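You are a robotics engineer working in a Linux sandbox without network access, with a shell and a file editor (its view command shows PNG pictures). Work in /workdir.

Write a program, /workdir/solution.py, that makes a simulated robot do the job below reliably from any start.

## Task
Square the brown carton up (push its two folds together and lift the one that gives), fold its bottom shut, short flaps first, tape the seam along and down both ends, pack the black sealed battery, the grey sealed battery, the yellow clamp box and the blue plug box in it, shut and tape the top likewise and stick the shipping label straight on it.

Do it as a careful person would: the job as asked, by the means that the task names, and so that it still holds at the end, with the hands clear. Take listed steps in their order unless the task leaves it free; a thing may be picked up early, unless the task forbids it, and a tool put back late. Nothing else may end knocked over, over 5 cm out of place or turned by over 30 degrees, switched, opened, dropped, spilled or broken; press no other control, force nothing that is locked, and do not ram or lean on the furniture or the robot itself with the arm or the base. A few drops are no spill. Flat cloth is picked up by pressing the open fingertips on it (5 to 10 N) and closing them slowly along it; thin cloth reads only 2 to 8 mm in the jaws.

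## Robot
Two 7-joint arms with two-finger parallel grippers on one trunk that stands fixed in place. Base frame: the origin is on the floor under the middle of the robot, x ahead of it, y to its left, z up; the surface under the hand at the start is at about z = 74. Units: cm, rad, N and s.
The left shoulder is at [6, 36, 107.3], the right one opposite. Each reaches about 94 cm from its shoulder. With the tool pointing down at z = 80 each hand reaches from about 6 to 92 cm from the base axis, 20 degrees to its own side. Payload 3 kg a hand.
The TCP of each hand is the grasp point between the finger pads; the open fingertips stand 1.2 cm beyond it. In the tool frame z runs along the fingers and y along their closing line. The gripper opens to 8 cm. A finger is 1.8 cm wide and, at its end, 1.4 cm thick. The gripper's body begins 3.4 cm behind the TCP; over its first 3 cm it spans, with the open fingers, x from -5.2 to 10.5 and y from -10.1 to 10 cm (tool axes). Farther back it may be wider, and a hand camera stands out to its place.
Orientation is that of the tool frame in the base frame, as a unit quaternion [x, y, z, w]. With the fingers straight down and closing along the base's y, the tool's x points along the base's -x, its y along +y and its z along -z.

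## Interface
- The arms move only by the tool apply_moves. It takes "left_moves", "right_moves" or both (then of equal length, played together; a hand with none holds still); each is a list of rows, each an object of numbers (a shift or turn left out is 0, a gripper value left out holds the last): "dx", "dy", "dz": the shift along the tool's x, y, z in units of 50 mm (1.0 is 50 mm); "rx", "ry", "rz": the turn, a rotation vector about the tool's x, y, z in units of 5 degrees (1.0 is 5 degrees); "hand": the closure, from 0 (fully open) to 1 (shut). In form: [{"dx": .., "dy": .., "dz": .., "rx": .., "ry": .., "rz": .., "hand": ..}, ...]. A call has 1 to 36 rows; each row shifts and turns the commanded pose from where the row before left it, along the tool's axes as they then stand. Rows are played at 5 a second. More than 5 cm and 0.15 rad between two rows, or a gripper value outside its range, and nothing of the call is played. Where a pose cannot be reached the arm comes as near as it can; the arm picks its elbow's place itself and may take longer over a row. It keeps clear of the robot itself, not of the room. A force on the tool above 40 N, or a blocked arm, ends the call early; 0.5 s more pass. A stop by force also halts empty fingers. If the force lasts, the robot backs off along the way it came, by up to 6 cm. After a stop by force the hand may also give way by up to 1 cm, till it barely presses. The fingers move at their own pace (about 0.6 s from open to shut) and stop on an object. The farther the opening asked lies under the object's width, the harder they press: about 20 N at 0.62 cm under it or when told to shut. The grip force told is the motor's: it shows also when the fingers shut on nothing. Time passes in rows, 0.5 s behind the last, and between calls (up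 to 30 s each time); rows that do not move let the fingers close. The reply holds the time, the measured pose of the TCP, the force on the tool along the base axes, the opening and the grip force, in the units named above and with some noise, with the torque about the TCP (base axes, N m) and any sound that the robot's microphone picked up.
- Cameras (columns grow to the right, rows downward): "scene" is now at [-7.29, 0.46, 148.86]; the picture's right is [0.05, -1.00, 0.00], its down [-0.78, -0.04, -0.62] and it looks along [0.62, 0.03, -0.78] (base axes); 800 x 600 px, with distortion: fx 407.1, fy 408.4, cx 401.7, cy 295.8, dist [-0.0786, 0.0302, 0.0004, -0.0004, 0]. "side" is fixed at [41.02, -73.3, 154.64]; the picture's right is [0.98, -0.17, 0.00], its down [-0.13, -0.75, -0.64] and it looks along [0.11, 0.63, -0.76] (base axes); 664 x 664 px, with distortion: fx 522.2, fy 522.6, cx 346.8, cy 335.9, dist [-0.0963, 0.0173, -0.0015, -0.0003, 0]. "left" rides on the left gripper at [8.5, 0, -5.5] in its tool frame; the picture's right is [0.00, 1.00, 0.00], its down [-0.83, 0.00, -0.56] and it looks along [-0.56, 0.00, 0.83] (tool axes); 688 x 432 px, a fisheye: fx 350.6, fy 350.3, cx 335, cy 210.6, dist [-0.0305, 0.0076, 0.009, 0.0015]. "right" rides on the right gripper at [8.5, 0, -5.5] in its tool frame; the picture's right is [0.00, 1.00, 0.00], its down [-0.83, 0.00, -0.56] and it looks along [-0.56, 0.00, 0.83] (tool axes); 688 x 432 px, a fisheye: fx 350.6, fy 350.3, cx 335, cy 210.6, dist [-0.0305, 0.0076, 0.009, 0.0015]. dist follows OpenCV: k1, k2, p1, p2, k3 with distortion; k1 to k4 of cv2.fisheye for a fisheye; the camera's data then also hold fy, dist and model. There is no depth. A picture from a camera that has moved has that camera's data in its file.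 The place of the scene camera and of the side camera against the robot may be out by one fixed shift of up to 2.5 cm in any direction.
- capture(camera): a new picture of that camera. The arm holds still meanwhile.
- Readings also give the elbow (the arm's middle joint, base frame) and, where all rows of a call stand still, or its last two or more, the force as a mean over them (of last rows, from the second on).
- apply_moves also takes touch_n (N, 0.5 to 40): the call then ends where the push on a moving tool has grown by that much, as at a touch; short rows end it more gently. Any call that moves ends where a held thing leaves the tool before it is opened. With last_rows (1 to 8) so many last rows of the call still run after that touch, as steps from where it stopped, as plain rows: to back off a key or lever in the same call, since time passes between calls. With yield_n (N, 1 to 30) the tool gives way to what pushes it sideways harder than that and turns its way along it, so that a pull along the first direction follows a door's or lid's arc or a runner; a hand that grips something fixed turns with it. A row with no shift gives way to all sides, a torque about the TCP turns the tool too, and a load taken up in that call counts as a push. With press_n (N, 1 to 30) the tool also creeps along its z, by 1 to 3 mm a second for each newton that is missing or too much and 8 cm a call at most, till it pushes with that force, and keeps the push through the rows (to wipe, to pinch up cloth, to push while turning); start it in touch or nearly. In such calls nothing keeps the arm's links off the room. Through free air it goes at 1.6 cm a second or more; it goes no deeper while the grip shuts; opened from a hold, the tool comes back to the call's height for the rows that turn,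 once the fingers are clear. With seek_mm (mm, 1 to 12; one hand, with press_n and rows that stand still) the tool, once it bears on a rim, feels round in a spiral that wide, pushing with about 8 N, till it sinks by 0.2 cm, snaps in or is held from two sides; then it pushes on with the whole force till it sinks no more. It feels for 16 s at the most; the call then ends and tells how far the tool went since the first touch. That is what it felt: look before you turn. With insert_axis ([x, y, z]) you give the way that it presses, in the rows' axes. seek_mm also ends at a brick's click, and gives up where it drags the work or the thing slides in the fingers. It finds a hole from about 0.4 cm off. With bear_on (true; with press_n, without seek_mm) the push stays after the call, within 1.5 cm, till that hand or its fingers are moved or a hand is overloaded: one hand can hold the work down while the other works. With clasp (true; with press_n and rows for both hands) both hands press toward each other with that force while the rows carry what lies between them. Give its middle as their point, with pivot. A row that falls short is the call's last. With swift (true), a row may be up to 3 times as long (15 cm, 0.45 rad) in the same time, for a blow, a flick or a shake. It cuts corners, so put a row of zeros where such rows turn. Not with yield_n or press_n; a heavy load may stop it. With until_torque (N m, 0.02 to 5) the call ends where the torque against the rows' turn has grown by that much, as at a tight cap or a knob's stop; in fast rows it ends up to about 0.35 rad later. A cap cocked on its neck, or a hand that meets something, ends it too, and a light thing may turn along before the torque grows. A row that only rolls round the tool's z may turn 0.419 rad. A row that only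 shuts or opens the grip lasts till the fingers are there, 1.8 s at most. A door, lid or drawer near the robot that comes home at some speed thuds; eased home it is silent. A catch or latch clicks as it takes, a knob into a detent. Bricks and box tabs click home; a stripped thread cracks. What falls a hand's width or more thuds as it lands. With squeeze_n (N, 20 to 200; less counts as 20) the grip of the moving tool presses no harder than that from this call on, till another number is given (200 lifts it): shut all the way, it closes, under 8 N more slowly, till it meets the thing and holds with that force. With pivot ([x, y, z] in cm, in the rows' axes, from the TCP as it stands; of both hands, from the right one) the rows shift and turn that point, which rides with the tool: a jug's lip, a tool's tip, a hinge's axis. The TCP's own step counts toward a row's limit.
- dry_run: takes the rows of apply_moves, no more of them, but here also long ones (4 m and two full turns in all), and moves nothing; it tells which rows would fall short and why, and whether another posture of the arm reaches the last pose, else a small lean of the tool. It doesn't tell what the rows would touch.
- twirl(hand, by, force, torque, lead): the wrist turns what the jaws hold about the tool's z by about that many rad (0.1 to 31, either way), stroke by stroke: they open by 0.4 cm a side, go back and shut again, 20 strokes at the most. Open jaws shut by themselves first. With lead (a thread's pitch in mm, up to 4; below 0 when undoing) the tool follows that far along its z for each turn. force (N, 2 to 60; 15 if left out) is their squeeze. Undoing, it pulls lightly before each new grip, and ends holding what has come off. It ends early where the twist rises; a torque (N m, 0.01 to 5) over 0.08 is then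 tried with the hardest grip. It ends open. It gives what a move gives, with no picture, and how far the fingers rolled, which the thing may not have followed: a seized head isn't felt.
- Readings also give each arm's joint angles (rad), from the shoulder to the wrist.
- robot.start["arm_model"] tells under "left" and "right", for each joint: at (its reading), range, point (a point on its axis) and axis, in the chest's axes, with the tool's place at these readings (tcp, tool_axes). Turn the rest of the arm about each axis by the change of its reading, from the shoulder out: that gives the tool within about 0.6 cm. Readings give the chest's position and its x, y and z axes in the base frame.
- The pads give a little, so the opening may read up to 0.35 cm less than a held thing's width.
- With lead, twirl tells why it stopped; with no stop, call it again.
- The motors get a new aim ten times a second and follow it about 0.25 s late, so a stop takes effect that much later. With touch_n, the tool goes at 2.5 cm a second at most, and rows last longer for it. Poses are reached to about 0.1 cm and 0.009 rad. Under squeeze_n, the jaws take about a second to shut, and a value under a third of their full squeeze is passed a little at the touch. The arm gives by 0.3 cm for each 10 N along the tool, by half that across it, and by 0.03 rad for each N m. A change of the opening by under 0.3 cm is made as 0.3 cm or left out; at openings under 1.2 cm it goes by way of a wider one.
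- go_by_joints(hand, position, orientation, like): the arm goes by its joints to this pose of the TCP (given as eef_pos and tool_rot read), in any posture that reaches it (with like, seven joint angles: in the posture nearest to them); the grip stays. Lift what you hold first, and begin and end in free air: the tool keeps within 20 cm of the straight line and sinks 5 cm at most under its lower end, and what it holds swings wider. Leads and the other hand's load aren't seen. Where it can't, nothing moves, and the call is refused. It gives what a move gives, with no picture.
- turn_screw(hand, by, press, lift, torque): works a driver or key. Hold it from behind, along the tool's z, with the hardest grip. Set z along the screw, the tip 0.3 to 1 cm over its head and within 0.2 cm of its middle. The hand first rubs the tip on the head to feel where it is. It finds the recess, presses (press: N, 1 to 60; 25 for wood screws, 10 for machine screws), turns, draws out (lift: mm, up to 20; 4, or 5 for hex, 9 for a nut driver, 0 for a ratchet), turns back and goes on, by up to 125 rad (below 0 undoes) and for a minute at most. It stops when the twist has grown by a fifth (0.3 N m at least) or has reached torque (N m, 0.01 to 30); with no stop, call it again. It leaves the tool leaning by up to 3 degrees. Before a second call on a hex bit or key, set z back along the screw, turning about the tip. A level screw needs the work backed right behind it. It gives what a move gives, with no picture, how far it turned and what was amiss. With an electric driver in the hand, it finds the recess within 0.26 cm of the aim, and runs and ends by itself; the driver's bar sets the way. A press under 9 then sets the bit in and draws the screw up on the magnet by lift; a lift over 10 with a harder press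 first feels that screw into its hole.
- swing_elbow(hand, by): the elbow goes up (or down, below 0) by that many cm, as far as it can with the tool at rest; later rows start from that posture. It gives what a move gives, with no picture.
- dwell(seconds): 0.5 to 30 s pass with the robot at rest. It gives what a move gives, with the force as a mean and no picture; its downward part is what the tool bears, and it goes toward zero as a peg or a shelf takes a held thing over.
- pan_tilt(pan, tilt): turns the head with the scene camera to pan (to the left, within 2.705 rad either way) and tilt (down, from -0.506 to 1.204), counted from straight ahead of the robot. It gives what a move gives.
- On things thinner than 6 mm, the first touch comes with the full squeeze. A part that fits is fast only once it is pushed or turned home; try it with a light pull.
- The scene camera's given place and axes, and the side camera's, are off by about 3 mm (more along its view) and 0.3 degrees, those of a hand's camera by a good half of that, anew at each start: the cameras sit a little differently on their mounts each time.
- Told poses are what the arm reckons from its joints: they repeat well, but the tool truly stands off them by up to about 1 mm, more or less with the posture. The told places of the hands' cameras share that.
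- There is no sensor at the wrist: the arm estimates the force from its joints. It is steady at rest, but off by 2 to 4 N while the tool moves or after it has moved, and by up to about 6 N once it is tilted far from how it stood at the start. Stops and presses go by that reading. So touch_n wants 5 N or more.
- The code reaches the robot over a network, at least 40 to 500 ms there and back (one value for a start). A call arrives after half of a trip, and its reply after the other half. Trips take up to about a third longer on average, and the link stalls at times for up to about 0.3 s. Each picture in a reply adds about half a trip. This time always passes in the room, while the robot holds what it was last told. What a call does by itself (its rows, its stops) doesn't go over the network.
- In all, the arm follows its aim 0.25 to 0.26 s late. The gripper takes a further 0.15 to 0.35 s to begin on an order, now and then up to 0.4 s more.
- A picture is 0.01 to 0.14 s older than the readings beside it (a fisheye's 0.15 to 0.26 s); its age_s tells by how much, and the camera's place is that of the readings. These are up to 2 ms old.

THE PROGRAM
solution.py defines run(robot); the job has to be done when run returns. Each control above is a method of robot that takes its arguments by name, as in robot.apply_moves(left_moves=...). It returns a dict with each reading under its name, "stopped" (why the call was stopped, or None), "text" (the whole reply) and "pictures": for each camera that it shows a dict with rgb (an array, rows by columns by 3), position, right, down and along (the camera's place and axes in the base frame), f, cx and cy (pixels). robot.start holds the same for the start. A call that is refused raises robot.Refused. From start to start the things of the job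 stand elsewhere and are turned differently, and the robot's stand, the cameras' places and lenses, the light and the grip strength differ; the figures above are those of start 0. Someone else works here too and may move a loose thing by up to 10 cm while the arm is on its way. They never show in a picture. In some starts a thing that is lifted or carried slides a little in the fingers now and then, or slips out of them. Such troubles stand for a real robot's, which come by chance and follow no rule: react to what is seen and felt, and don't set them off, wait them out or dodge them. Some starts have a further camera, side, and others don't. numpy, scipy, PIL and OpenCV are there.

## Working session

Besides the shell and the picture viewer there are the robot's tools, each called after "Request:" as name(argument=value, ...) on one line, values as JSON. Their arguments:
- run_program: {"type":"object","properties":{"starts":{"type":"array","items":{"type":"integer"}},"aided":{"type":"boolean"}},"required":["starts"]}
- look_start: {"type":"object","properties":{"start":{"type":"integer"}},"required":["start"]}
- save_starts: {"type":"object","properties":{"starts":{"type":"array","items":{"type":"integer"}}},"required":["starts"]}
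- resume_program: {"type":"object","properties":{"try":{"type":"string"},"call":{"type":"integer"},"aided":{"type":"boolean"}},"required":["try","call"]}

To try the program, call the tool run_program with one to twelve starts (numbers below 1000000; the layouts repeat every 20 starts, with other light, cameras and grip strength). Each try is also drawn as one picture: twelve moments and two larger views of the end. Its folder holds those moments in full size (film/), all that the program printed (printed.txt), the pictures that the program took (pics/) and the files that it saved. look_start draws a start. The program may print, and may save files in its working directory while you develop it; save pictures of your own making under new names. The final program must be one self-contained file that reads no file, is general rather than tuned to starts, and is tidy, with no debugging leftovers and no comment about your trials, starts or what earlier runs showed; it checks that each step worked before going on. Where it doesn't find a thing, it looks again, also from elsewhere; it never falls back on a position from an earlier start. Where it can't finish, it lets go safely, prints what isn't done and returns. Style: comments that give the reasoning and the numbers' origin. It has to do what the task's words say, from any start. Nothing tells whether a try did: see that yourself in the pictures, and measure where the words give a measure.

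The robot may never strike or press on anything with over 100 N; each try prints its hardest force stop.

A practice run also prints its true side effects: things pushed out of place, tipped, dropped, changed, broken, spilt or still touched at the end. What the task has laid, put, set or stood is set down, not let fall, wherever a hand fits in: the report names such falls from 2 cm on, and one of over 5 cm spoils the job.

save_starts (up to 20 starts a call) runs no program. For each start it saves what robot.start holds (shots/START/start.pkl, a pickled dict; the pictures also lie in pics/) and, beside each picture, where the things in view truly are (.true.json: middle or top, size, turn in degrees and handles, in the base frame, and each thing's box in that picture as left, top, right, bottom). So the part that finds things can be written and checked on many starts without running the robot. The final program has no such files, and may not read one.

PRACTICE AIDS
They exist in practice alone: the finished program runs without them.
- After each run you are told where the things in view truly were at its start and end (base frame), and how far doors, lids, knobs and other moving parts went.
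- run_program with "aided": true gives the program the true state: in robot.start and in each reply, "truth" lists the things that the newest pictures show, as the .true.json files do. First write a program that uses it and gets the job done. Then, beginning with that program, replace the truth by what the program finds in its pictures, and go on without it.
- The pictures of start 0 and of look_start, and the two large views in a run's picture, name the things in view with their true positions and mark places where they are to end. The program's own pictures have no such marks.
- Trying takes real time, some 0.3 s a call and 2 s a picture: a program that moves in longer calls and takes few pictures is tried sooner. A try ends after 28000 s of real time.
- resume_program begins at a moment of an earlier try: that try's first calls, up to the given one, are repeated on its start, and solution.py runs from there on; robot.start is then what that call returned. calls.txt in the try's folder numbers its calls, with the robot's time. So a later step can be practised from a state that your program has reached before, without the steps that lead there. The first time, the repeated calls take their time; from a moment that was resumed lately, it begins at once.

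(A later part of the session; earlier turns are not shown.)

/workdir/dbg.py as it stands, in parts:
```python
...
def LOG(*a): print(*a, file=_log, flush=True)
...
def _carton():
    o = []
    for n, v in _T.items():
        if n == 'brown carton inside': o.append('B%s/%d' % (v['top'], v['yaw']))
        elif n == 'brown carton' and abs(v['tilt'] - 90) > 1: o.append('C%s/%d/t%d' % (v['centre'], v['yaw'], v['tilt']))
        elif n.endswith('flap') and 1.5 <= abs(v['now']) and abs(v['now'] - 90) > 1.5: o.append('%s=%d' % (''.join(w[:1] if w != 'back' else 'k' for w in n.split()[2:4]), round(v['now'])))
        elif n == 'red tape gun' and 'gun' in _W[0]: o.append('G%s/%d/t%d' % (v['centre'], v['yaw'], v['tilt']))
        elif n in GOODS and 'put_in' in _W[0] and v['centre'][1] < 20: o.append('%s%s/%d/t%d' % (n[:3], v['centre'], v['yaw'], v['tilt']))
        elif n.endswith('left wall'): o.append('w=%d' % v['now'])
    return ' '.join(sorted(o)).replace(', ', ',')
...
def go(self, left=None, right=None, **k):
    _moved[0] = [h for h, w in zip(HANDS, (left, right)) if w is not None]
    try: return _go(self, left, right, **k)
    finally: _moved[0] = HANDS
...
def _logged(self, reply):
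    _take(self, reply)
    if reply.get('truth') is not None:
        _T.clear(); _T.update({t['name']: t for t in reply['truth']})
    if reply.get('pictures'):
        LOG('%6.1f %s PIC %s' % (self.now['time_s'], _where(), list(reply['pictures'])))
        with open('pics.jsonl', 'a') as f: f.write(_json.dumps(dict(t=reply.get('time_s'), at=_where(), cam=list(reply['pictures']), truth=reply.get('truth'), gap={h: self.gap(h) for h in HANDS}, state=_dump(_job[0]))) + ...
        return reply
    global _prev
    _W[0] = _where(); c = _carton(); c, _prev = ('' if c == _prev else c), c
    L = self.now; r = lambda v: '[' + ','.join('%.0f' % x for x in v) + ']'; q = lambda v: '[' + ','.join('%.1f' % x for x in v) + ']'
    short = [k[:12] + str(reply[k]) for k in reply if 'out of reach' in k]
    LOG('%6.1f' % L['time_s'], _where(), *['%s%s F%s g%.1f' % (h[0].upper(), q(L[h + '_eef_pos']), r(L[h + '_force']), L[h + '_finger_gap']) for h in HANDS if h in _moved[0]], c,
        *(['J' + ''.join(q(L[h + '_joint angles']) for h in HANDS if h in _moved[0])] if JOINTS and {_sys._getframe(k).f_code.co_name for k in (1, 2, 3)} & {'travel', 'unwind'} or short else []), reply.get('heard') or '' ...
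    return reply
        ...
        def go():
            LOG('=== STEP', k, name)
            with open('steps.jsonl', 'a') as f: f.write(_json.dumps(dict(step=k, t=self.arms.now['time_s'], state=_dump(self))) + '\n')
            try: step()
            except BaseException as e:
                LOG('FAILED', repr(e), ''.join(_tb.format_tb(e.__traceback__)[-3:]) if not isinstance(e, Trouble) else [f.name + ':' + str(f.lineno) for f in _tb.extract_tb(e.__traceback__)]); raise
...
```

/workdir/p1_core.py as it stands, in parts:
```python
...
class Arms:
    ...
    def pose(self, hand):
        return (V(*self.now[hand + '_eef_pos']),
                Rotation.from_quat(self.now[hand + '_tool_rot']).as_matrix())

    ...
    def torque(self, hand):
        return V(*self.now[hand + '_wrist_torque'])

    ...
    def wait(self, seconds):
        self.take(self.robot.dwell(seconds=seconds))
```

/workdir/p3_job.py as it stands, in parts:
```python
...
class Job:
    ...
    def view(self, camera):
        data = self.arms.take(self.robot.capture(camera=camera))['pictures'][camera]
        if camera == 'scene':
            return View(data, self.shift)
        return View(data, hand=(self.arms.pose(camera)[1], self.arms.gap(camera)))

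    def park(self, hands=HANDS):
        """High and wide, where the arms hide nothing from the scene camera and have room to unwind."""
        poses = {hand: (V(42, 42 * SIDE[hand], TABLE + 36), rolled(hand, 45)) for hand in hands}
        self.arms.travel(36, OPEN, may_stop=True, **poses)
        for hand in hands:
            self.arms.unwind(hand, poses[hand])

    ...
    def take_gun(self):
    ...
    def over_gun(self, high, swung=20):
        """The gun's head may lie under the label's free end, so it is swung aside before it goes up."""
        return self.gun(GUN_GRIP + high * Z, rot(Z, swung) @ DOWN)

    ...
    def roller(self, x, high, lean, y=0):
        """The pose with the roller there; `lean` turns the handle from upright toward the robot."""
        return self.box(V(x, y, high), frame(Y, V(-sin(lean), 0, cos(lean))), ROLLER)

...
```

Request:
run_program(starts=[0,1,2,3,4,6], aided=true)

```text
start 0: the program ran to its end; ended at 92 s after 51 calls; force stops 0; side effects: none; picture: runs/064_start0/film.png
truly, at the start (base frame, cm): brown carton middle [43.2, -5.8, 74.2], turned -82.0 degrees; black sealed battery middle [40.6, 14.4, 76.9], turned 77.0 degrees; brown carton inside top [38.8, -6.5, 82.8], turned -82.0 degrees; grey sealed battery middle [58.9, 22.3, 76.9], turned -57.0 degrees; yellow clamp box middle [48.5, 32.6, 76.0], turned 30.0 degrees; blue plug box middle [66.3, 3.9, 76.2], turned 57.0 degrees; shipping label middle [72.8, -38.3, 81.5], turned -95.0 degrees; brown carton right top flap middle [55.1, -24.8, 74.5], turned to -0.0 degrees (shut 90.0, open 0.0); brown carton back top flap middle [55.0, -21.3, 75.2], turned to 0.0 degrees (shut 90.0, open 0.0); label feeder middle [75.4, -38.5, 77.7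], turned -95.0 degrees; brown carton right wall middle [46.2, -26.2, 74.5], turned to 2.0 degrees (shut 90.0, open 0.0); red tape gun middle [50.1, -49.4, 76.9], turned 31.0 degrees; brown carton back wall middle [45.7, -22.7, 75.2], turned to 178.0 degrees (shut 90.0, open 0.0); brown carton right bottom flap middle [37.3, -27.4, 74.5], turned to -0.0 degrees (shut 90.0, open 0.0); brown carton back bottom flap middle [36.4, -24.0, 75.2], turned to 0.0 degrees (shut 90.0, open 0.0); carton leaflet middle [93.8, -23.7, 87.3], turned -91.0 degrees
truly, at the end (base frame, cm): brown carton middle [43.2, -5.8, 74.2], turned -82.0 degrees; black sealed battery middle [76.1, 26.9, 76.9], turned 180.0 degrees; brown carton inside top [38.8, -6.5, 82.8], turned -82.0 degrees; grey sealed battery middle [70.0, 43.7, 76.9], turned -90.0 degrees; yellow clamp box middle [71.0, 33.6, 76.0], turned -90.0 degrees; blue plug box middle [66.3, 4.0, 76.2], turned 57.0 degrees; shipping label middle [72.8, -38.3, 81.5], turned -95.0 degrees; brown carton left top flap middle [51.6, -1.1, 74.9], turned to 0.0 degrees (shut 90.0, open 0.0); brown carton front top flap middle [52.5, -4.5, 74.2], turned to 0.0 degrees (shut 90.0, open 0.0); brown carton left wall middle [42.7, -2.4, 74.9], turned to 2.0 degrees (shut 90.0, open 0.0); brown carton back top flap middle [55.0, -21.3, 75.2], turned to 0.0 degrees (shut 90.0, open 0.0); brown carton right top flap middle [55.1, -24.8, 74.5], turned to -0.0 degrees (shut 90.0, open 0.0); brown carton left bottom flap middle [33.8, -3.7, 74.9], turned to 0.0 degrees (shut 90.0, open 0.0); brown carton back wall middle [45.7, -22.7, 75.2], turned to 178.0 degrees (shut 90.0, open 0.0); brown carton front bottom flap middle [33.9, -7.2, 74.2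], turned to 0.0 degrees (shut 90.0, open 0.0); brown carton back bottom flap middle [36.4, -24.0, 75.2], turned to 0.0 degrees (shut 90.0, open 0.0)
truly, parts that move: brown carton right top flap turns from 90 (shut) to 0 (open) degrees: -0 at the start, -0 to -0 on the way, -0 at the end; brown carton back top flap turns from 90 (shut) to 0 (open) degrees: 0 at the start, 0 to 0 on the way, 0 at the end; brown carton right wall turns from 90 (shut) to 0 (open) degrees: 2 at the start, 2 to 2 on the way, 2 at the end; brown carton back wall turns from 90 (shut) to 0 (open) degrees: 178 at the start, 178 to 178 on the way, 178 at the end; brown carton right bottom flap turns from 90 (shut) to 0 (open) degrees: -0 at the start, -0 to -0 on the way, -0 at the end; brown carton back bottom flap turns from 90 (shut) to 0 (open) degrees: 0 at the start, 0 to 0 on the way, 0 at the end; brown carton left wall turns from 90 (shut) to 0 (open) degrees: 2 at the start, 2 to 2 on the way, 2 at the end; brown carton left bottom flap turns from 90 (shut) to 0 (open) degrees: 0 at the start, 0 to 0 on the way, 0 at the end
Stopped: there is no room for the blue plug box. Not done: squaring the carton up, standing it up, folding the bottom, taping the bottom, turning the carton over, packing it, folding the top, taping the top, sticking the label on.

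start 1: the program ran to its end; ended at 750 s after 299 calls; force stops 0; side effects: pk carton left top is still touched; pk carton right top is still touched; pk carton front top is still touched; picture: runs/064_start1/film.png
truly, at the start (base frame, cm): brown carton middle [43.1, 8.4, 74.2], turned -83.0 degrees; black sealed battery middle [45.0, 26.8, 76.9], turned -179.0 degrees; brown carton inside top [38.7, 7.8, 82.8], turned -83.0 degrees; grey sealed battery middle [37.6, 39.5, 76.9], turned 81.0 degrees; yellow clamp box middle [63.9, 15.5, 76.0], turned 167.0 degrees; blue plug box middle [64.9, 40.4, 76.2], turned 139.0 degrees; shipping label middle [63.0, -34.0, 81.5], turned -91.0 degrees; brown carton back top flap middle [54.5, -7.4, 75.2], turned to 0.0 degrees (shut 90.0, open 0.0); brown carton back wall middle [45.1, -8.5, 75.2], turned to 178.0 degrees (shut 90.0, open 0.0); brown carton back bottom flap middle [35.8, -9.6, 75.2], turned to 0.0 degrees (shut 90.0, open 0.0); brown carton front top flap middle [52.4, 9.5, 74.2], turned to 0.0 degrees (shut 90.0, open 0.0); label feeder middle [65.6, -34.0, 77.7], turned -91.0 degrees; brown carton left top flap middle [51.6, 12.9, 74.9], turned to 0.0 degrees (shut 90.0, open 0.0); red tape gun middle [39.4, -34.7, 76.9], turned 34.0 degrees; brown carton left wall middle [42.7, 11.8, 74.9], turned to 2.0 degrees (shut 90.0, open 0.0); carton leaflet middle [83.1, 4.3, 87.3], turned -83.0 degrees
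truly, at the end (base frame, cm): brown carton middle [51.6, 15.7, 79.3], turned 0.0 degrees; black sealed battery middle [47.2, 4.2, 77.6], turned 90.0 degrees; brown carton inside top [51.7, 7.0, 74.8], turned 0.0 degrees; grey sealed battery middle [53.6, 4.2, 77.3], turned 90.0 degrees; yellow clamp box middle [61.1, 3.3, 76.8], turned 87.0 degrees; blue plug box middle [42.7, 4.0, 77.0], turned 90.0 degrees; shipping label middle [63.0, -34.0, 81.5], turned -91.0 degrees; brown carton right top flap middle [59.7, 7.0, 83.8], turned to 92.6 degrees (shut 90.0, open 0.0); brown carton back wall middle [52.0, -1.7, 79.2], turned to 90.9 degrees (shut 90.0, open 0.0); brown carton left top flap middle [43.9, 7.0, 83.7], turned to 92.9 degrees (shut 90.0, open 0.0); brown carton front top flap middle [51.6, 12.8, 87.6], turned to 41.7 degrees (shut 90.0, open 0.0); brown carton back top flap middle [52.0, -4.1, 87.9], turned to -33.2 degrees (shut 90.0, open 0.0); brown carton back bottom flap middle [51.9, 2.7, 74.2], turned to 89.6 degrees (shut 90.0, open 0.0); brown carton front bottom flap middle [51.7, 11.4, 74.2], turned to 89.6 degrees (shut 90.0, open 0.0); brown carton right bottom flap middle [59.7, 7.0, 74.6], turned to 89.7 degrees (shut 90.0, open 0.0); brown carton right wall middle [64.0, 7.1, 79.3], turned to 89.1 degrees (shut 90.0, open 0.0)
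truly, parts that move: brown carton back top flap turns from 90 (shut) to 0 (open) degrees: 0 at the start, -63.2 to 2.5 on the way, -33.2 at the end; brown carton back wall turns from 90 (shut) to 0 (open) degrees: 178 at the start, 45.9 to 178 on the way, 90.9 at the end; brown carton back bottom flap turns from 90 (shut) to 0 (open) degrees: 0 at the start, -63.5 to 90.3 on the way, 89.6 at the end; brown carton front top flap turns from 90 (shut) to 0 (open) degrees: 0 at the start, -2.1 to 41.7 on the way, 41.7 at the end; brown carton left top flap turns from 90 (shut) to 0 (open) degrees: 0 at the start, 0 to 112.3 on the way, 92.9 at the end; brown carton left wall turns from 90 (shut) to 0 (open) degrees: 2 at the start, 2 to 134.1 on the way, 89.1 at the end; brown carton left bottom flap turns from 90 (shut) to 0 (open) degrees: 0 at the start, 0 to 114 on the way, 89.7 at the end; brown carton front bottom flap turns from 90 (shut) to 0 (open) degrees: 0 at the start, -0.2 to 90.3 on the way, 89.6 at the end
Stopped: left hand out of reach, approached as far as the arm can row 11 (row 11: the arm would meet the other arm; short by 0.3 cm and 0.0 rad). Not done: folding the top, taping the top, sticking the label on.

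start 2: the program ran to its end; ended at 387 s after 156 calls; force stops 0; side effects: pk carton back bottom is still touched; pk carton front bottom is still touched; pk gun is still touched; picture: runs/064_start2/film.png
truly, at the start (base frame, cm): brown carton middle [44.3, 8.2, 74.2], turned -74.0 degrees; black sealed battery middle [48.5, 29.0, 76.9], turned -165.0 degrees; brown carton inside top [40.0, 7.0, 82.8], turned -74.0 degrees; grey sealed battery middle [35.0, 41.9, 76.9], turned -62.0 degrees; yellow clamp box middle [44.9, 40.9, 76.0], turned 171.0 degrees; blue plug box middle [59.9, 32.0, 76.2], turned 115.0 degrees; shipping label middle [67.0, -28.1, 81.5], turned -86.0 degrees; brown carton back top flap middle [57.9, -5.6, 75.2], turned to 0.0 degrees (shut 90.0, open 0.0); brown carton right top flap middle [58.5, -9.1, 74.5], turned to -0.0 degrees (shut 90.0, open 0.0); brown carton back wall middle [48.9, -8.1, 75.2], turned to 178.0 degrees (shut 90.0, open 0.0); brown carton right wall middle [49.9, -11.5, 74.5], turned to 2.0 degrees (shut 90.0, open 0.0); carton leaflet middle [87.6, 2.9, 87.3], turned -91.0 degrees; brown carton front top flap middle [53.4, 10.8, 74.2], turned to 0.0 degrees (shut 90.0, open 0.0); brown carton left top flap middle [52.0, 14.0, 74.9], turned to 0.0 degrees (shut 90.0, open 0.0); label feeder middle [69.6, -27.9, 77.7], turned -86.0 degrees; brown carton back bottom flap middle [39.9, -10.7, 75.2], turned to 0.0 degrees (shut 90.0, open 0.0)
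truly, at the end (base frame, cm): brown carton middle [52.2, 16.4, 87.6], turned 179.0 degrees; black sealed battery middle [62.1, 51.0, 76.9], turned -180.0 degrees; brown carton inside top [52.1, 7.7, 92.1], turned 179.0 degrees; grey sealed battery middle [70.1, 35.8, 76.9], turned -90.0 degrees; yellow clamp box middle [75.1, 29.0, 76.0], turned 90.0 degrees; blue plug box middle [70.1, 45.8, 76.2], turned 90.0 degrees; shipping label middle [67.0, -28.1, 81.5], turned -86.0 degrees; brown carton right bottom flap middle [44.0, 7.7, 92.3], turned to 90.0 degrees (shut 90.0, open 0.0); brown carton back bottom flap middle [51.5, 3.3, 92.7], turned to 90.3 degrees (shut 90.0, open 0.0); brown carton right wall middle [39.6, 7.9, 87.6], turned to 88.0 degrees (shut 90.0, open 0.0); red tape gun middle [67.1, 9.8, 102.3], turned 62.0 degrees; brown carton front bottom flap middle [52.2, 12.0, 92.7], turned to 90.3 degrees (shut 90.0, open 0.0); brown carton back wall middle [51.4, -1.0, 87.6], turned to 92.0 degrees (shut 90.0, open 0.0); brown carton left bottom flap middle [59.7, 7.7, 92.3], turned to 90.0 degrees (shut 90.0, open 0.0); brown carton right top flap middle [39.6, 7.9, 78.6], turned to 0.0 degrees (shut 90.0, open 0.0); brown carton left wall middle [64.0, 7.5, 87.6], turned to 88.0 degrees (shut 90.0, open 0.0)
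truly, parts that move: brown carton back top flap turns from 90 (shut) to 0 (open) degrees: 0 at the start, -0.5 to 3.3 on the way, 1.8 at the end; brown carton right top flap turns from 90 (shut) to 0 (open) degrees: -0 at the start, -0 to -0 on the way, 0 at the end; brown carton back wall turns from 90 (shut) to 0 (open) degrees: 178 at the start, 45.4 to 178 on the way, 92 at the end; brown carton right wall turns from 90 (shut) to 0 (open) degrees: 2 at the start, 2 to 134.6 on the way, 88 at the end; brown carton front top flap turns from 90 (shut) to 0 (open) degrees: 0 at the start, -0.2 to 3.4 on the way, 1.7 at the end; brown carton left top flap turns from 90 (shut) to 0 (open) degrees: 0 at the start, 0 to 0.2 on the way, 0.1 at the end; brown carton back bottom flap turns from 90 (shut) to 0 (open) degrees: 0 at the start, -63.2 to 90.3 on the way, 90.3 at the end; brown carton right bottom flap turns from 90 (shut) to 0 (open) degrees: -0 at the start, -0 to 114.6 on the way, 90 at the end
Stopped: the roller did not meet the carton. Not done: taping the bottom, turning the carton over, packing it, folding the top, taping the top, sticking the label on.

start 3: the program ran to its end; ended at 375 s after 151 calls; force stops 0; side effects: pk carton back bottom is still touched; pk carton front bottom is still touched; pk gun is still touched; picture: runs/064_start3/film.png
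truly, at the start (base frame, cm): brown carton middle [39.1, 5.9, 74.2], turned -95.0 degrees; black sealed battery middle [68.8, 19.3, 76.9], turned -55.0 degrees; brown carton inside top [34.7, 6.2, 82.8], turned -95.0 degrees; grey sealed battery middle [32.9, 28.0, 76.9], turned -74.0 degrees; yellow clamp box middle [42.6, 33.9, 76.0], turned -144.0 degrees; blue plug box middle [55.4, 25.1, 76.2], turned -166.0 degrees; shipping label middle [61.1, -36.6, 81.5], turned -86.0 degrees; carton leaflet middle [85.9, -13.5, 87.3], turned -93.0 degrees; brown carton back top flap middle [47.0, -11.9, 75.2], turned to 0.0 degrees (shut 90.0, open 0.0); brown carton right top flap middle [46.3, -15.4, 74.5], turned to -0.0 degrees (shut 90.0, open 0.0); label feeder middle [63.7, -36.4, 77.7], turned -86.0 degrees; brown carton front top flap middle [48.5, 5.0, 74.2], turned to 0.0 degrees (shut 90.0, open 0.0); brown carton back wall middle [37.7, -11.1, 75.2], turned to 178.0 degrees (shut 90.0, open 0.0); brown carton right wall middle [37.4, -14.6, 74.5], turned to 2.0 degrees (shut 90.0, open 0.0); brown carton left top flap middle [48.4, 8.6, 74.9], turned to 0.0 degrees (shut 90.0, open 0.0); brown carton left wall middle [39.5, 9.4, 74.9], turned to 2.0 degrees (shut 90.0, open 0.0)
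truly, at the end (base frame, cm): brown carton middle [51.9, 15.9, 87.6], turned 180.0 degrees; black sealed battery middle [62.1, 49.0, 76.9], turned 0.0 degrees; brown carton inside top [51.9, 7.2, 92.1], turned 180.0 degrees; grey sealed battery middle [70.0, 44.6, 76.9], turned -90.0 degrees; yellow clamp box middle [71.0, 33.9, 76.0], turned 90.0 degrees; blue plug box middle [76.0, 27.1, 76.2], turned -180.0 degrees; shipping label middle [61.1, -36.6, 81.5], turned -86.0 degrees; brown carton right bottom flap middle [43.7, 7.0, 92.3], turned to 90.0 degrees (shut 90.0, open 0.0); brown carton back bottom flap middle [51.2, 2.8, 92.7], turned to 90.3 degrees (shut 90.0, open 0.0); brown carton right wall middle [39.3, 7.2, 87.6], turned to 87.7 degrees (shut 90.0, open 0.0); red tape gun middle [65.6, 11.0, 102.7], turned 81.0 degrees; brown carton front bottom flap middle [51.9, 11.5, 92.7], turned to 90.3 degrees (shut 90.0, open 0.0); brown carton back wall middle [51.2, -1.5, 87.6], turned to 92.3 degrees (shut 90.0, open 0.0); brown carton left bottom flap middle [59.4, 7.3, 92.3], turned to 90.0 degrees (shut 90.0, open 0.0); brown carton right top flap middle [39.3, 7.2, 78.6], turned to 0.0 degrees (shut 90.0, open 0.0); brown carton left wall middle [63.7, 7.2, 87.6], turned to 87.7 degrees (shut 90.0, open 0.0)
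truly, parts that move: brown carton back top flap turns from 90 (shut) to 0 (open) degrees: 0 at the start, -0.2 to 3 on the way, 2.9 at the end; brown carton right top flap turns from 90 (shut) to 0 (open) degrees: -0 at the start, -0 to -0 on the way, 0 at the end; brown carton front top flap turns from 90 (shut) to 0 (open) degrees: 0 at the start, -0.2 to 3.7 on the way, 1.9 at the end; brown carton back wall turns from 90 (shut) to 0 (open) degrees: 178 at the start, 45 to 178 on the way, 92.3 at the end; brown carton right wall turns from 90 (shut) to 0 (open) degrees: 2 at the start, 2 to 135 on the way, 87.7 at the end; brown carton left top flap turns from 90 (shut) to 0 (open) degrees: 0 at the start, 0 to 0.2 on the way, 0.2 at the end; brown carton left wall turns from 90 (shut) to 0 (open) degrees: 2 at the start, 2 to 135 on the way, 87.7 at the end; brown carton left bottom flap turns from 90 (shut) to 0 (open) degrees: 0 at the start, 0 to 114.6 on the way, 90 at the end
Stopped: the roller did not meet the carton. Not done: taping the bottom, turning the carton over, packing it, folding the top, taping the top, sticking the label on.

start 4: the program ran to its end; ended at 695 s after 261 calls; force stops 0; side effects: pk carton back top is still touched; picture: runs/064_start4/film.png
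truly, at the start (base frame, cm): brown carton middle [53.6, 3.1, 74.2], turned -123.0 degrees; black sealed battery middle [34.7, 24.1, 76.9], turned 66.0 degrees; brown carton inside top [49.9, 5.5, 82.8], turned -123.0 degrees; grey sealed battery middle [55.6, 27.8, 76.9], turned 121.0 degrees; yellow clamp box middle [40.6, 38.6, 76.0], turned 85.0 degrees; blue plug box middle [68.1, 30.8, 76.2], turned 101.0 degrees; shipping label middle [65.6, -29.2, 81.5], turned -90.0 degrees; brown carton back wall middle [44.5, -11.2, 75.2], turned to 178.0 degrees (shut 90.0, open 0.0); brown carton back top flap middle [52.4, -16.3, 75.2], turned to 0.0 degrees (shut 90.0, open 0.0); brown carton back bottom flap middle [36.6, -6.2, 75.2], turned to 0.0 degrees (shut 90.0, open 0.0); brown carton left wall middle [55.5, 6.0, 74.9], turned to 2.0 degrees (shut 90.0, open 0.0); brown carton right bottom flap middle [35.0, -9.3, 74.5], turned to -0.0 degrees (shut 90.0, open 0.0); brown carton front top flap middle [61.5, -2.0, 74.2], turned to 0.0 degrees (shut 90.0, open 0.0); brown carton front bottom flap middle [45.7, 8.1, 74.2], turned to 0.0 degrees (shut 90.0, open 0.0); brown carton left top flap middle [63.1, 1.2, 74.9], turned to 0.0 degrees (shut 90.0, open 0.0); brown carton left bottom flap middle [48.0, 10.9, 74.9], turned to 0.0 degrees (shut 90.0, open 0.0)
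truly, at the end (base frame, cm): brown carton middle [51.9, 15.6, 79.5], turned 0.0 degrees; black sealed battery middle [51.1, 48.8, 76.9], turned -180.0 degrees; brown carton inside top [51.9, 7.0, 74.9], turned 0.0 degrees; grey sealed battery middle [62.2, 48.0, 76.9], turned 180.0 degrees; yellow clamp box middle [61.1, 3.3, 76.8], turned 86.0 degrees; blue plug box middle [42.8, 4.1, 77.1], turned 90.0 degrees; shipping label middle [65.6, -29.2, 81.5], turned -90.0 degrees; brown carton back top flap middle [52.6, -5.2, 87.0], turned to -50.9 degrees (shut 90.0, open 0.0); brown carton back wall middle [52.6, -1.7, 79.2], turned to 92.3 degrees (shut 90.0, open 0.0); brown carton left top flap middle [40.1, 6.8, 88.4], turned to 0.6 degrees (shut 90.0, open 0.0); brown carton left wall middle [40.1, 6.9, 79.4], turned to 87.7 degrees (shut 90.0, open 0.0); brown carton back bottom flap middle [52.6, 2.7, 74.2], turned to 89.1 degrees (shut 90.0, open 0.0); brown carton left bottom flap middle [44.4, 7.2, 74.7], turned to 89.7 degrees (shut 90.0, open 0.0); brown carton front top flap middle [51.9, 15.5, 88.9], turned to -0.7 degrees (shut 90.0, open 0.0); brown carton front bottom flap middle [51.9, 11.4, 74.3], turned to 89.7 degrees (shut 90.0, open 0.0); brown carton right top flap middle [64.4, 6.8, 88.4], turned to 0.0 degrees (shut 90.0, open 0.0)
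truly, parts that move: brown carton back wall turns from 90 (shut) to 0 (open) degrees: 178 at the start, 45.2 to 178 on the way, 92.3 at the end; brown carton back top flap turns from 90 (shut) to 0 (open) degrees: 0 at the start, -63.5 to 3.2 on the way, -50.9 at the end; brown carton back bottom flap turns from 90 (shut) to 0 (open) degrees: 0 at the start, -63.1 to 90.3 on the way, 89.1 at the end; brown carton left wall turns from 90 (shut) to 0 (open) degrees: 2 at the start, 2 to 134.8 on the way, 87.7 at the end; brown carton right bottom flap turns from 90 (shut) to 0 (open) degrees: -0 at the start, -0 to 116.3 on the way, 89.7 at the end; brown carton front top flap turns from 90 (shut) to 0 (open) degrees: 0 at the start, -2.3 to 3.6 on the way, -0.7 at the end; brown carton front bottom flap turns from 90 (shut) to 0 (open) degrees: 0 at the start, -0.7 to 90.3 on the way, 89.7 at the end; brown carton left top flap turns from 90 (shut) to 0 (open) degrees: 0 at the start, 0 to 1.5 on the way, 0.6 at the end
Stopped: stopped in row 4 (left hand): the held thing left the tool; the commanded pose is now the measured one. Not done: packing it, folding the top, taping the top, sticking the label on.

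start 6: the program ran to its end; ended at 123 s after 69 calls; force stops 0; side effects: none; picture: runs/064_start6/film.png
truly, at the start (base frame, cm): black sealed battery middle [41.8, 24.7, 76.9], turned -150.0 degrees; brown carton inside top [62.5, 0.5, 82.8], turned -169.0 degrees; grey sealed battery middle [49.1, 36.1, 76.9], turned 26.0 degrees; yellow clamp box middle [71.0, 17.2, 76.0], turned -66.0 degrees; blue plug box middle [64.8, 41.3, 76.2], turned 56.0 degrees; shipping label middle [70.5, -35.0, 81.5], turned -90.0 degrees; brown carton back top flap middle [48.4, -16.3, 75.2], turned to 0.0 degrees (shut 90.0, open 0.0); brown carton front top flap middle [65.1, -13.2, 74.2], turned to 0.0 degrees (shut 90.0, open 0.0); brown carton left top flap middle [68.4, -12.1, 74.9], turned to 0.0 degrees (shut 90.0, open 0.0); brown carton back wall middle [46.6, -7.1, 75.2], turned to 178.0 degrees (shut 90.0, open 0.0); brown carton right top flap middle [44.8, -16.5, 74.5], turned to -0.0 degrees (shut 90.0, open 0.0); brown carton left wall middle [66.8, -3.3, 74.9], turned to 2.0 degrees (shut 90.0, open 0.0); brown carton right wall middle [43.2, -7.7, 74.5], turned to 2.0 degrees (shut 90.0, open 0.0); brown carton back bottom flap middle [44.9, 2.2, 75.2], turned to 0.0 degrees (shut 90.0, open 0.0); brown carton front bottom flap middle [61.6, 5.3, 74.2], turned to 0.0 degrees (shut 90.0, open 0.0); brown carton left bottom flap middle [65.1, 5.6, 74.9], turned to 0.0 degrees (shut 90.0, open 0.0)
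truly, at the end (base frame, cm): black sealed battery middle [76.2, 26.0, 76.9], turned -180.0 degrees; brown carton inside top [62.5, 0.5, 82.8], turned -169.0 degrees; grey sealed battery middle [70.1, 42.9, 76.9], turned -90.0 degrees; yellow clamp box middle [62.2, 49.0, 76.0], turned 0.0 degrees; blue plug box middle [71.1, 32.8, 76.2], turned 90.0 degrees; shipping label middle [70.5, -35.0, 81.5], turned -90.0 degrees; brown carton left wall middle [66.8, -3.3, 74.9], turned to 2.0 degrees (shut 90.0, open 0.0); brown carton back wall middle [46.6, -7.1, 75.2], turned to 178.0 degrees (shut 90.0, open 0.0); brown carton left bottom flap middle [65.1, 5.6, 74.9], turned to 0.0 degrees (shut 90.0, open 0.0); brown carton back top flap middle [48.4, -16.3, 75.2], turned to 0.0 degrees (shut 90.0, open 0.0); brown carton right wall middle [43.2, -7.7, 74.5], turned to 2.0 degrees (shut 90.0, open 0.0); brown carton left top flap middle [68.4, -12.1, 74.9], turned to 0.0 degrees (shut 90.0, open 0.0); brown carton front bottom flap middle [61.6, 5.3, 74.2], turned to 0.0 degrees (shut 90.0, open 0.0); brown carton back bottom flap middle [44.9, 2.2, 75.2], turned to 0.0 degrees (shut 90.0, open 0.0); brown carton right top flap middle [44.8, -16.5, 74.5], turned to -0.0 degrees (shut 90.0, open 0.0); brown carton front top flap middle [65.1, -13.2, 74.2], turned to 0.0 degrees (shut 90.0, open 0.0)
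truly, parts that move: brown carton back top flap turns from 90 (shut) to 0 (open) degrees: 0 at the start, 0 to 0 on the way, 0 at the end; brown carton front top flap turns from 90 (shut) to 0 (open) degrees: 0 at the start, 0 to 0 on the way, 0 at the end; brown carton left top flap turns from 90 (shut) to 0 (open) degrees: 0 at the start, 0 to 0 on the way, 0 at the end; brown carton back wall turns from 90 (shut) to 0 (open) degrees: 178 at the start, 178 to 178 on the way, 178 at the end; brown carton right top flap turns from 90 (shut) to 0 (open) degrees: -0 at the start, -0 to -0 on the way, -0 at the end; brown carton left wall turns from 90 (shut) to 0 (open) degrees: 2 at the start, 2 to 2 on the way, 2 at the end; brown carton right wall turns from 90 (shut) to 0 (open) degrees: 2 at the start, 2 to 2 on the way, 2 at the end; brown carton back bottom flap turns from 90 (shut) to 0 (open) degrees: 0 at the start, 0 to 0 on the way, 0 at the end
Stopped: right hand out of reach, approached as far as the arm can row 14 (row 14: the arm would meet the other arm; short by 0.7 cm and 0.035 rad). Not done: squaring the carton up, standing it up, folding the bottom, taping the bottom, turning the carton over, packing it, folding the top, taping the top, sticking the label on.
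```

```bash
cd /workdir; for s in 0 6; do echo "##### $s"; W=170 ./lg 064_start$s | grep -E "^ +>|FAILED|!!|PIC" | grep -v refine | grep -v reaches | tail -14; done; W=200 ./lg 064_start6 | tail -5; echo "#### 1"; W=200 ./lg 064_start1 | tail -5
```

```text
##### 0
       > find_item ('yellow clamp box', (48.7, 33.0, 29.3 deg), (8.5, 5.0, 4.0), '[48.5, 32.6, 76.0] 30.0 t0')
       > find_item ('blue plug box', (66.4, 3.8, 55.4 deg), (8.0, 4.5, 4.5), '[66.3, 3.9, 76.2] 57.0 t0')
       > find_item ('black sealed battery', (40.5, 14.6, 76.2 deg), (9.7, 4.3, 5.2), '[40.6, 14.4, 76.9] 77.0 t0')
       > find_item ('grey sealed battery', (59.0, 22.5, -56.5 deg), (9.7, 2.5, 5.2), '[58.9, 22.3, 76.9] -57.0 t0')
       > choose_station ((52.0, 7.0, 0.0 deg), (52.0, 13.0, -90.0 deg))
  17.7 still_ther:223 PIC ['left']
       > still_there (np.True_, 'yellow clamp box', (48.4, 32.6, 29.7 deg), (8.5, 5.0, 4.0), '[48.5, 32.6, 76.0] 30.0 t0')
  37.7 still_ther:223 PIC ['left']
       > still_there (np.True_, 'grey sealed battery', (58.8, 22.5, -57.0 deg), (9.7, 2.5, 5.2), '[58.9, 22.3, 76.9] -57.0 t0')
  56.9 still_ther:223 PIC ['left']
       > still_there (np.True_, 'black sealed battery', (40.7, 14.5, 76.8 deg), (9.7, 4.3, 5.2), '[40.6, 14.4, 76.9] 77.0 t0')
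  78.2 still_ther:223 PIC ['left']
       > still_there (np.True_, 'blue plug box', (66.5, 4.1, 56.5 deg), (8.0, 4.5, 4.5), '[66.3, 3.9, 76.2] 57.0 t0')
FAILED Trouble('there is no room for the blue plug box') ['go:1727', 'square:1206', 'lay_out_flat:1144', 'clear_way:1120', 'set_aside:1073']
##### 6
  32.2 still_ther:223 PIC ['left']
       > still_there (np.True_, 'blue plug box', (59.6, 48.3, 53.4 deg), (8.0, 4.5, 4.5), '[59.6, 48.1, 76.2] 54.0 t0')
  52.3 still_ther:223 PIC ['left']
       > still_there (np.True_, 'grey sealed battery', (48.9, 36.1, 26.0 deg), (9.7, 2.5, 5.2), '[49.1, 36.1, 76.9] 26.0 t0')
  74.2 still_ther:223 PIC ['left']
       > still_there (np.True_, 'black sealed battery', (41.6, 24.7, 30.3 deg), (9.7, 4.3, 5.2), '[41.8, 24.7, 76.9] -150.0 t0')
  88.5 set_aside:303 L[75.9,26.1,78.7] F[1,-0,-3] g4.3   !! row 5 (left hand): TOUCH
  94.7 still_ther:223 PIC ['left']
       > still_there (np.True_, 'yellow clamp box', (70.8, 17.4, -65.9 deg), (8.5, 5.0, 4.0), '[71.0, 17.2, 76.0] -66.0 t0')
 115.0 watch:91 PIC ['left']
 115.0 watch:91 PIC ['right']
       > see_flat ((63.1, -3.7, -169.1 deg), None)
       > choose_station ((52.0, 7.0, 0.0 deg), (52.0, 13.0, -90.0 deg))
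FAILED Trouble('right hand out of reach, approached as far as the arm can row 14 (row 14: the arm would meet the other arm; short by 0.7 cm and 0.035 rad)') ['go:1727', '
 115.0 watch:91 PIC ['right']
       > see_flat ((63.1, -3.7, -169.1 deg), None)
       > choose_station ((52.0, 7.0, 0.0 deg), (52.0, 13.0, -90.0 deg))
 122.5 drag:371 L[70.4,-0.8,97.2] F[0,-1,1] g8.0 R[51.9,-7.5,97.7] F[-1,-1,-1] g8.0 B[62.5,0.5,82.8]/-169 w=2 J[0.0,0.8,0.7,1.3,-0.6,1.2,0.9][0.4,0.1,0.1,2.2,-0.0,0.8,0.3]   right hand orow 14 (row 14
FAILED Trouble('right hand out of reach, approached as far as the arm can row 14 (row 14: the arm would meet the other arm; short by 0.7 cm and 0.035 rad)') ['go:1727', 'square:1206', 'lay_out_flat:11
#### 1
 742.3 fold:574 R[52.0,4.5,90.4] F[1,1,-1] g8.0   
 744.3 fold:575 R[52.0,4.5,85.2] F[-0,4,2] g8.0 B[51.7,7.0,74.8]/0 kt=-33 lt=93 rt=93  
 746.8 fold:576 L[43.0,15.3,94.9] F[-1,0,2] g0.0   
 749.8 fold:577 L[43.1,9.5,92.2] F[-4,1,8] g0.0 B[51.7,7.0,74.8]/0 ft=42 kt=-33 lt=93 rt=93 J[0.4,-0.1,0.2,2.8,0.0,0.1,0.0]   left hand ourow 11 (row 11: the arm would meet the other arm; short by 0.3
FAILED Trouble('left hand out of reach, approached as far as the arm can row 11 (row 11: the arm would meet the other arm; short by 0.3 cm and 0.0 rad)') ['go:1727', 'fold:1338', 'go:1661', 'go:236']
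```

```bash
cd /workdir && for s in 2 3; do echo "##### $s"; W=170 ./lg 064_start$s | sed -n '/take_gun:617/,$p' | cut -c1-150| head -16; done; echo "#### 4"; W=200 ./lg 064_start4 | tail -12
```

```text
##### 2
 354.6 take_gun:617 R[41.3,-37.4,76.9] F[-0,1,2] g6.0   
 356.1 take_gun:618 L[42.0,42.0,110.0] F[-2,0,-0] g8.0 R[41.3,-37.4,76.9] F[-0,0,2] g2.2 B[51.9,7.8,92.1]/179 G[45.0,-32.9,76.9]/34/t0 fb=53 ft=2  
       > take_gun ((44.9, -32.9, 33.0 deg), '[45.0, -32.9, 76.9] 34.0 t0')
 358.9 run_tape:673 L[44.2,7.8,101.3] F[-1,1,-1] g8.0 B[51.9,7.8,92.1]/179 fb=53 kb=51 w=88 J[0.4,-0.3,0.3,2.7,0.9,0.2,-1.0]  
 361.5 run_tape:674 L[44.4,7.9,94.9] F[-2,2,9] g8.0 B[51.9,8.0,92.1]/179 fb=86 kb=86  
 363.4 run_tape:675 L[44.5,7.7,94.4] F[-5,0,12] g7.9 B[52.0,7.8,92.1]/179 kt=2  
 365.6 run_tape:676 R[41.2,-37.4,77.9] F[-0,1,-4] g2.2 B[52.0,7.7,92.1]/179 kt=2  
 373.7 run_tape:677 R[69.2,4.2,110.8] F[-8,0,-3] g2.2 B[52.1,7.7,92.1]/179 kt=2  
 375.1 run_tape:677 R[67.3,7.3,106.7] F[-8,0,-3] g2.2 B[52.1,7.7,92.1]/179 w=88  
 376.6 feel:657 R[66.5,7.4,106.7] F[-6,0,-5] g2.2   
 378.0 feel:657 R[65.8,7.3,106.7] F[-2,-0,-4] g2.2   
 379.1 feel:657 R[65.5,7.3,106.7] F[-2,-1,-4] g2.2   
 380.2 feel:657 R[65.3,7.3,106.7] F[-3,-1,-3] g2.2   
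 381.2 feel:657 R[65.0,7.3,106.8] F[-2,0,-4] g2.3   
 382.2 feel:657 R[64.8,7.3,106.7] F[-2,0,-3] g2.3   
 383.3 feel:657 R[64.6,7.3,106.7] F[-2,0,-3] g2.3   
##### 3
 349.2 take_gun:617 R[36.0,-45.8,77.0] F[-0,1,-0] g6.0   
 350.9 take_gun:618 L[42.0,41.9,110.0] F[-0,-1,1] g8.0 R[36.0,-45.9,77.0] F[-0,0,-0] g2.2   
       > take_gun ((39.4, -41.2, 35.2 deg), '[39.7, -41.1, 76.9] 35.0 t0')
 353.6 run_tape:673 L[44.0,7.0,101.4] F[2,-1,1] g8.0 B[51.7,7.4,92.1]/180 fb=53 kb=51 w=88 J[0.4,-0.3,0.3,2.7,0.9,0.2,-1.0]  
 356.2 run_tape:674 L[44.0,7.1,94.8] F[1,-1,8] g8.0 B[51.7,7.6,92.1]/180 fb=87 kb=86  
 357.9 run_tape:675 L[44.1,6.7,94.3] F[-3,-0,17] g8.0 B[51.8,7.3,92.1]/180 kt=3  
 360.0 run_tape:676 R[35.9,-45.9,78.0] F[-0,2,-4] g2.2 B[51.8,7.2,92.1]/180 kt=3  
 367.9 run_tape:677 R[68.8,1.8,110.9] F[1,-1,-5] g2.2   
 369.4 run_tape:677 R[67.0,7.1,106.8] F[-1,-1,-5] g2.2   
 370.7 feel:657 R[66.0,7.1,106.8] F[0,0,-6] g2.2 B[51.8,7.2,92.1]/180 w=87  
 372.0 feel:657 R[65.2,7.1,106.8] F[-0,-1,-6] g2.2 B[51.9,7.2,92.1]/180 w=87  
 373.4 feel:657 R[64.3,7.2,106.8] F[0,-0,-5] g2.2   
 374.6 feel:657 R[63.3,7.1,106.8] F[0,-1,-4] g2.2   
FAILED Trouble('the roller did not meet the carton') ['go:1727', 'tape:1491', 'run_tape:1442', 'g:1700', 'feel:1421']
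#### 4
 679.2 put_in:767 L[52.0,3.7,101.0] F[1,-1,0] g4.0   
       > put_in (True, 'blue plug box', '[42.8, 4.1, 77.1] 90.0 t1')
 679.2 pack:780 PIC ['left']
       > reaches (True, array([51., 49., 79.]), array([ 0.,  0., -1.]))
 685.3 pick:239 L[51.0,49.0,89.8] F[0,-1,1] g8.0 B[51.9,7.0,74.9]/0 kt=-51 w=87 J[0.3,0.1,-0.5,2.5,0.1,0.6,-0.3]  
 685.3 still_ther:223 PIC ['left']
       > still_there (np.True_, 'black sealed battery', (51.0, 48.8, 180.0 deg), (9.7, 4.3, 5.2), '[51.2, 49.0, 76.9] -180.0 t0')
 688.1 pick:245 L[51.0,48.7,83.2] F[0,-1,2] g6.7   
 690.9 pick:246 L[51.0,48.7,78.7] F[-1,0,2] g6.7   
 693.0 pick:247 L[51.0,48.7,78.7] F[0,0,2] g4.3 R[44.0,-7.2,88.6] F[-0,-0,-1] g0.3   
 694.7 pick:249 L[51.0,48.7,85.8] F[1,0,1] g1.2   !! row 4 (left hand): the held thing left the tool
FAILED Trouble('stopped in row 4 (left hand): the held thing left the tool; the commanded pose is now the measured one') ['go:1727', 'pack:1536', 'pick:1010', 'go:1661', 'go:236']
```

```bash
cd /workdir && grep -h "finger_force" -m1 runs/064_start3/*.txt | head -3 | cut -c1-300; ls runs/064_start3/; tail -5 runs/064_start3/calls.txt | cut -c1-200
python3 - <<'E'
s=open('dbg.py').read()
s=s.replace("elif n == 'red tape gun' and 'gun' in _W[0]:","elif n == 'red tape gun' and any(w in _W[0] for w in ('gun', 'run_tape', 'experi', 'feel')):")
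s=s.replace("""'%s%s F%s g%.1f' % (h[0].upper(), q(L[h + '_eef_pos']), r(L[h + '_force']), L[h + '_finger_gap'])""","""'%s%s F%s g%.1f%s' % (h[0].upper(), q(L[h + '_eef_pos']), r(L[h + '_force']), L[h + '_finger_gap'], '/%dN' % L[h + '_finger_force'] if L[h + '_finger_force'] > 5 and L[h + '_finger_gap'] > 1 else '')""")
open('dbg.py','w').write(s)
E
cat > x1.py <<'E'
def experiment(j,a):
    j.park(); j.take_gun()
    def T(): LOG('   torque',np.round(a.pose('right')[1].T@a.torque('right'),2))
    T(); j.view('right')
    a.go(right=[j.over_gun(1.1, 0)], step=1, turn=4); T()
    a.go(right=[j.over_gun(1.1)], step=1, turn=4); T()
    for h in (5,10,20,30):
        a.go(right=j.over_gun(h), step=3); T()
    j.view('right')
    a.wait(3); T()
    a.go(right=j.roller(17, 17, 8, -24), step=3); T()
    j.view('right')
    a.go(right=j.roller(17, 17, 8), step=3); T()
    j.view('right')
E
./mk x=x1.py 064_start3 4
```

```text
calls.txt
film
film.png
log.txt
pics
pics.jsonl
printed.txt
solution.py
steps.jsonl
147 369.4 s apply_moves
148 370.7 s apply_moves
149 372.0 s apply_moves
150 373.4 s apply_moves
151 374.6 s apply_moves
try 064_start3 call 132
```

Request:
resume_program(try="064_start3", call=132, aided=true)

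```text
start 3: the program ran to its end; ended at 372 s after 20 calls; force stops 0; side effects: pk gun is still touched; picture: runs/065_start3/film.png
truly, at the start (base frame, cm): brown carton middle [39.1, 5.9, 74.2], turned -95.0 degrees; black sealed battery middle [68.8, 19.3, 76.9], turned -55.0 degrees; brown carton inside top [34.7, 6.2, 82.8], turned -95.0 degrees; grey sealed battery middle [32.9, 28.0, 76.9], turned -74.0 degrees; yellow clamp box middle [42.6, 33.9, 76.0], turned -144.0 degrees; blue plug box middle [55.4, 25.1, 76.2], turned -166.0 degrees; shipping label middle [61.1, -36.6, 81.5], turned -86.0 degrees; carton leaflet middle [85.9, -13.5, 87.3], turned -93.0 degrees; brown carton back top flap middle [47.0, -11.9, 75.2], turned to 0.0 degrees (shut 90.0, open 0.0); brown carton right top flap middle [46.3, -15.4, 74.5], turned to -0.0 degrees (shut 90.0, open 0.0); label feeder middle [63.7, -36.4, 77.7], turned -86.0 degrees; brown carton front top flap middle [48.5, 5.0, 74.2], turned to 0.0 degrees (shut 90.0, open 0.0); brown carton back wall middle [37.7, -11.1, 75.2], turned to 178.0 degrees (shut 90.0, open 0.0); brown carton right wall middle [37.4, -14.6, 74.5], turned to 2.0 degrees (shut 90.0, open 0.0); brown carton left top flap middle [48.4, 8.6, 74.9], turned to 0.0 degrees (shut 90.0, open 0.0); brown carton left wall middle [39.5, 9.4, 74.9], turned to 2.0 degrees (shut 90.0, open 0.0)
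truly, at the end (base frame, cm): brown carton middle [52.6, 15.9, 87.6], turned -180.0 degrees; black sealed battery middle [62.1, 49.0, 76.9], turned 0.0 degrees; brown carton inside top [52.6, 7.2, 92.1], turned -180.0 degrees; grey sealed battery middle [70.0, 44.6, 76.9], turned -90.0 degrees; yellow clamp box middle [71.0, 33.9, 76.0], turned 90.0 degrees; blue plug box middle [76.0, 27.1, 76.2], turned -180.0 degrees; shipping label middle [61.1, -36.6, 81.5], turned -86.0 degrees; red tape gun middle [71.1, 11.0, 106.9], turned 81.0 degrees; brown carton left bottom flap middle [60.4, 7.3, 92.5], turned to 88.2 degrees (shut 90.0, open 0.0); brown carton front bottom flap middle [52.6, 12.4, 95.3], turned to 52.9 degrees (shut 90.0, open 0.0); brown carton back bottom flap middle [52.4, 1.9, 95.4], turned to 51.1 degrees (shut 90.0, open 0.0); brown carton left wall middle [64.7, 7.2, 87.6], turned to 89.0 degrees (shut 90.0, open 0.0); brown carton back wall middle [52.4, -1.5, 87.6], turned to 91.0 degrees (shut 90.0, open 0.0); brown carton right bottom flap middle [44.6, 7.1, 92.5], turned to 88.1 degrees (shut 90.0, open 0.0); brown carton left top flap middle [64.7, 7.2, 78.7], turned to 0.2 degrees (shut 90.0, open 0.0); brown carton right wall middle [40.3, 7.2, 87.6], turned to 89.0 degrees (shut 90.0, open 0.0)
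truly, parts that move: brown carton back top flap turns from 90 (shut) to 0 (open) degrees: 0 at the start, 0 to 3.2 on the way, 1.1 at the end; brown carton right top flap turns from 90 (shut) to 0 (open) degrees: -0 at the start, -0 to -0 on the way, 0 at the end; brown carton front top flap turns from 90 (shut) to 0 (open) degrees: 0 at the start, -0.1 to 3.4 on the way, 1.9 at the end; brown carton back wall turns from 90 (shut) to 0 (open) degrees: 178 at the start, 45 to 178 on the way, 91 at the end; brown carton right wall turns from 90 (shut) to 0 (open) degrees: 2 at the start, 2 to 135 on the way, 89 at the end; brown carton left top flap turns from 90 (shut) to 0 (open) degrees: 0 at the start, 0 to 0.2 on the way, 0.2 at the end; brown carton left wall turns from 90 (shut) to 0 (open) degrees: 2 at the start, 2 to 135 on the way, 89 at the end; brown carton left bottom flap turns from 90 (shut) to 0 (open) degrees: 0 at the start, 0 to 114.2 on the way, 88.2 at the end
```

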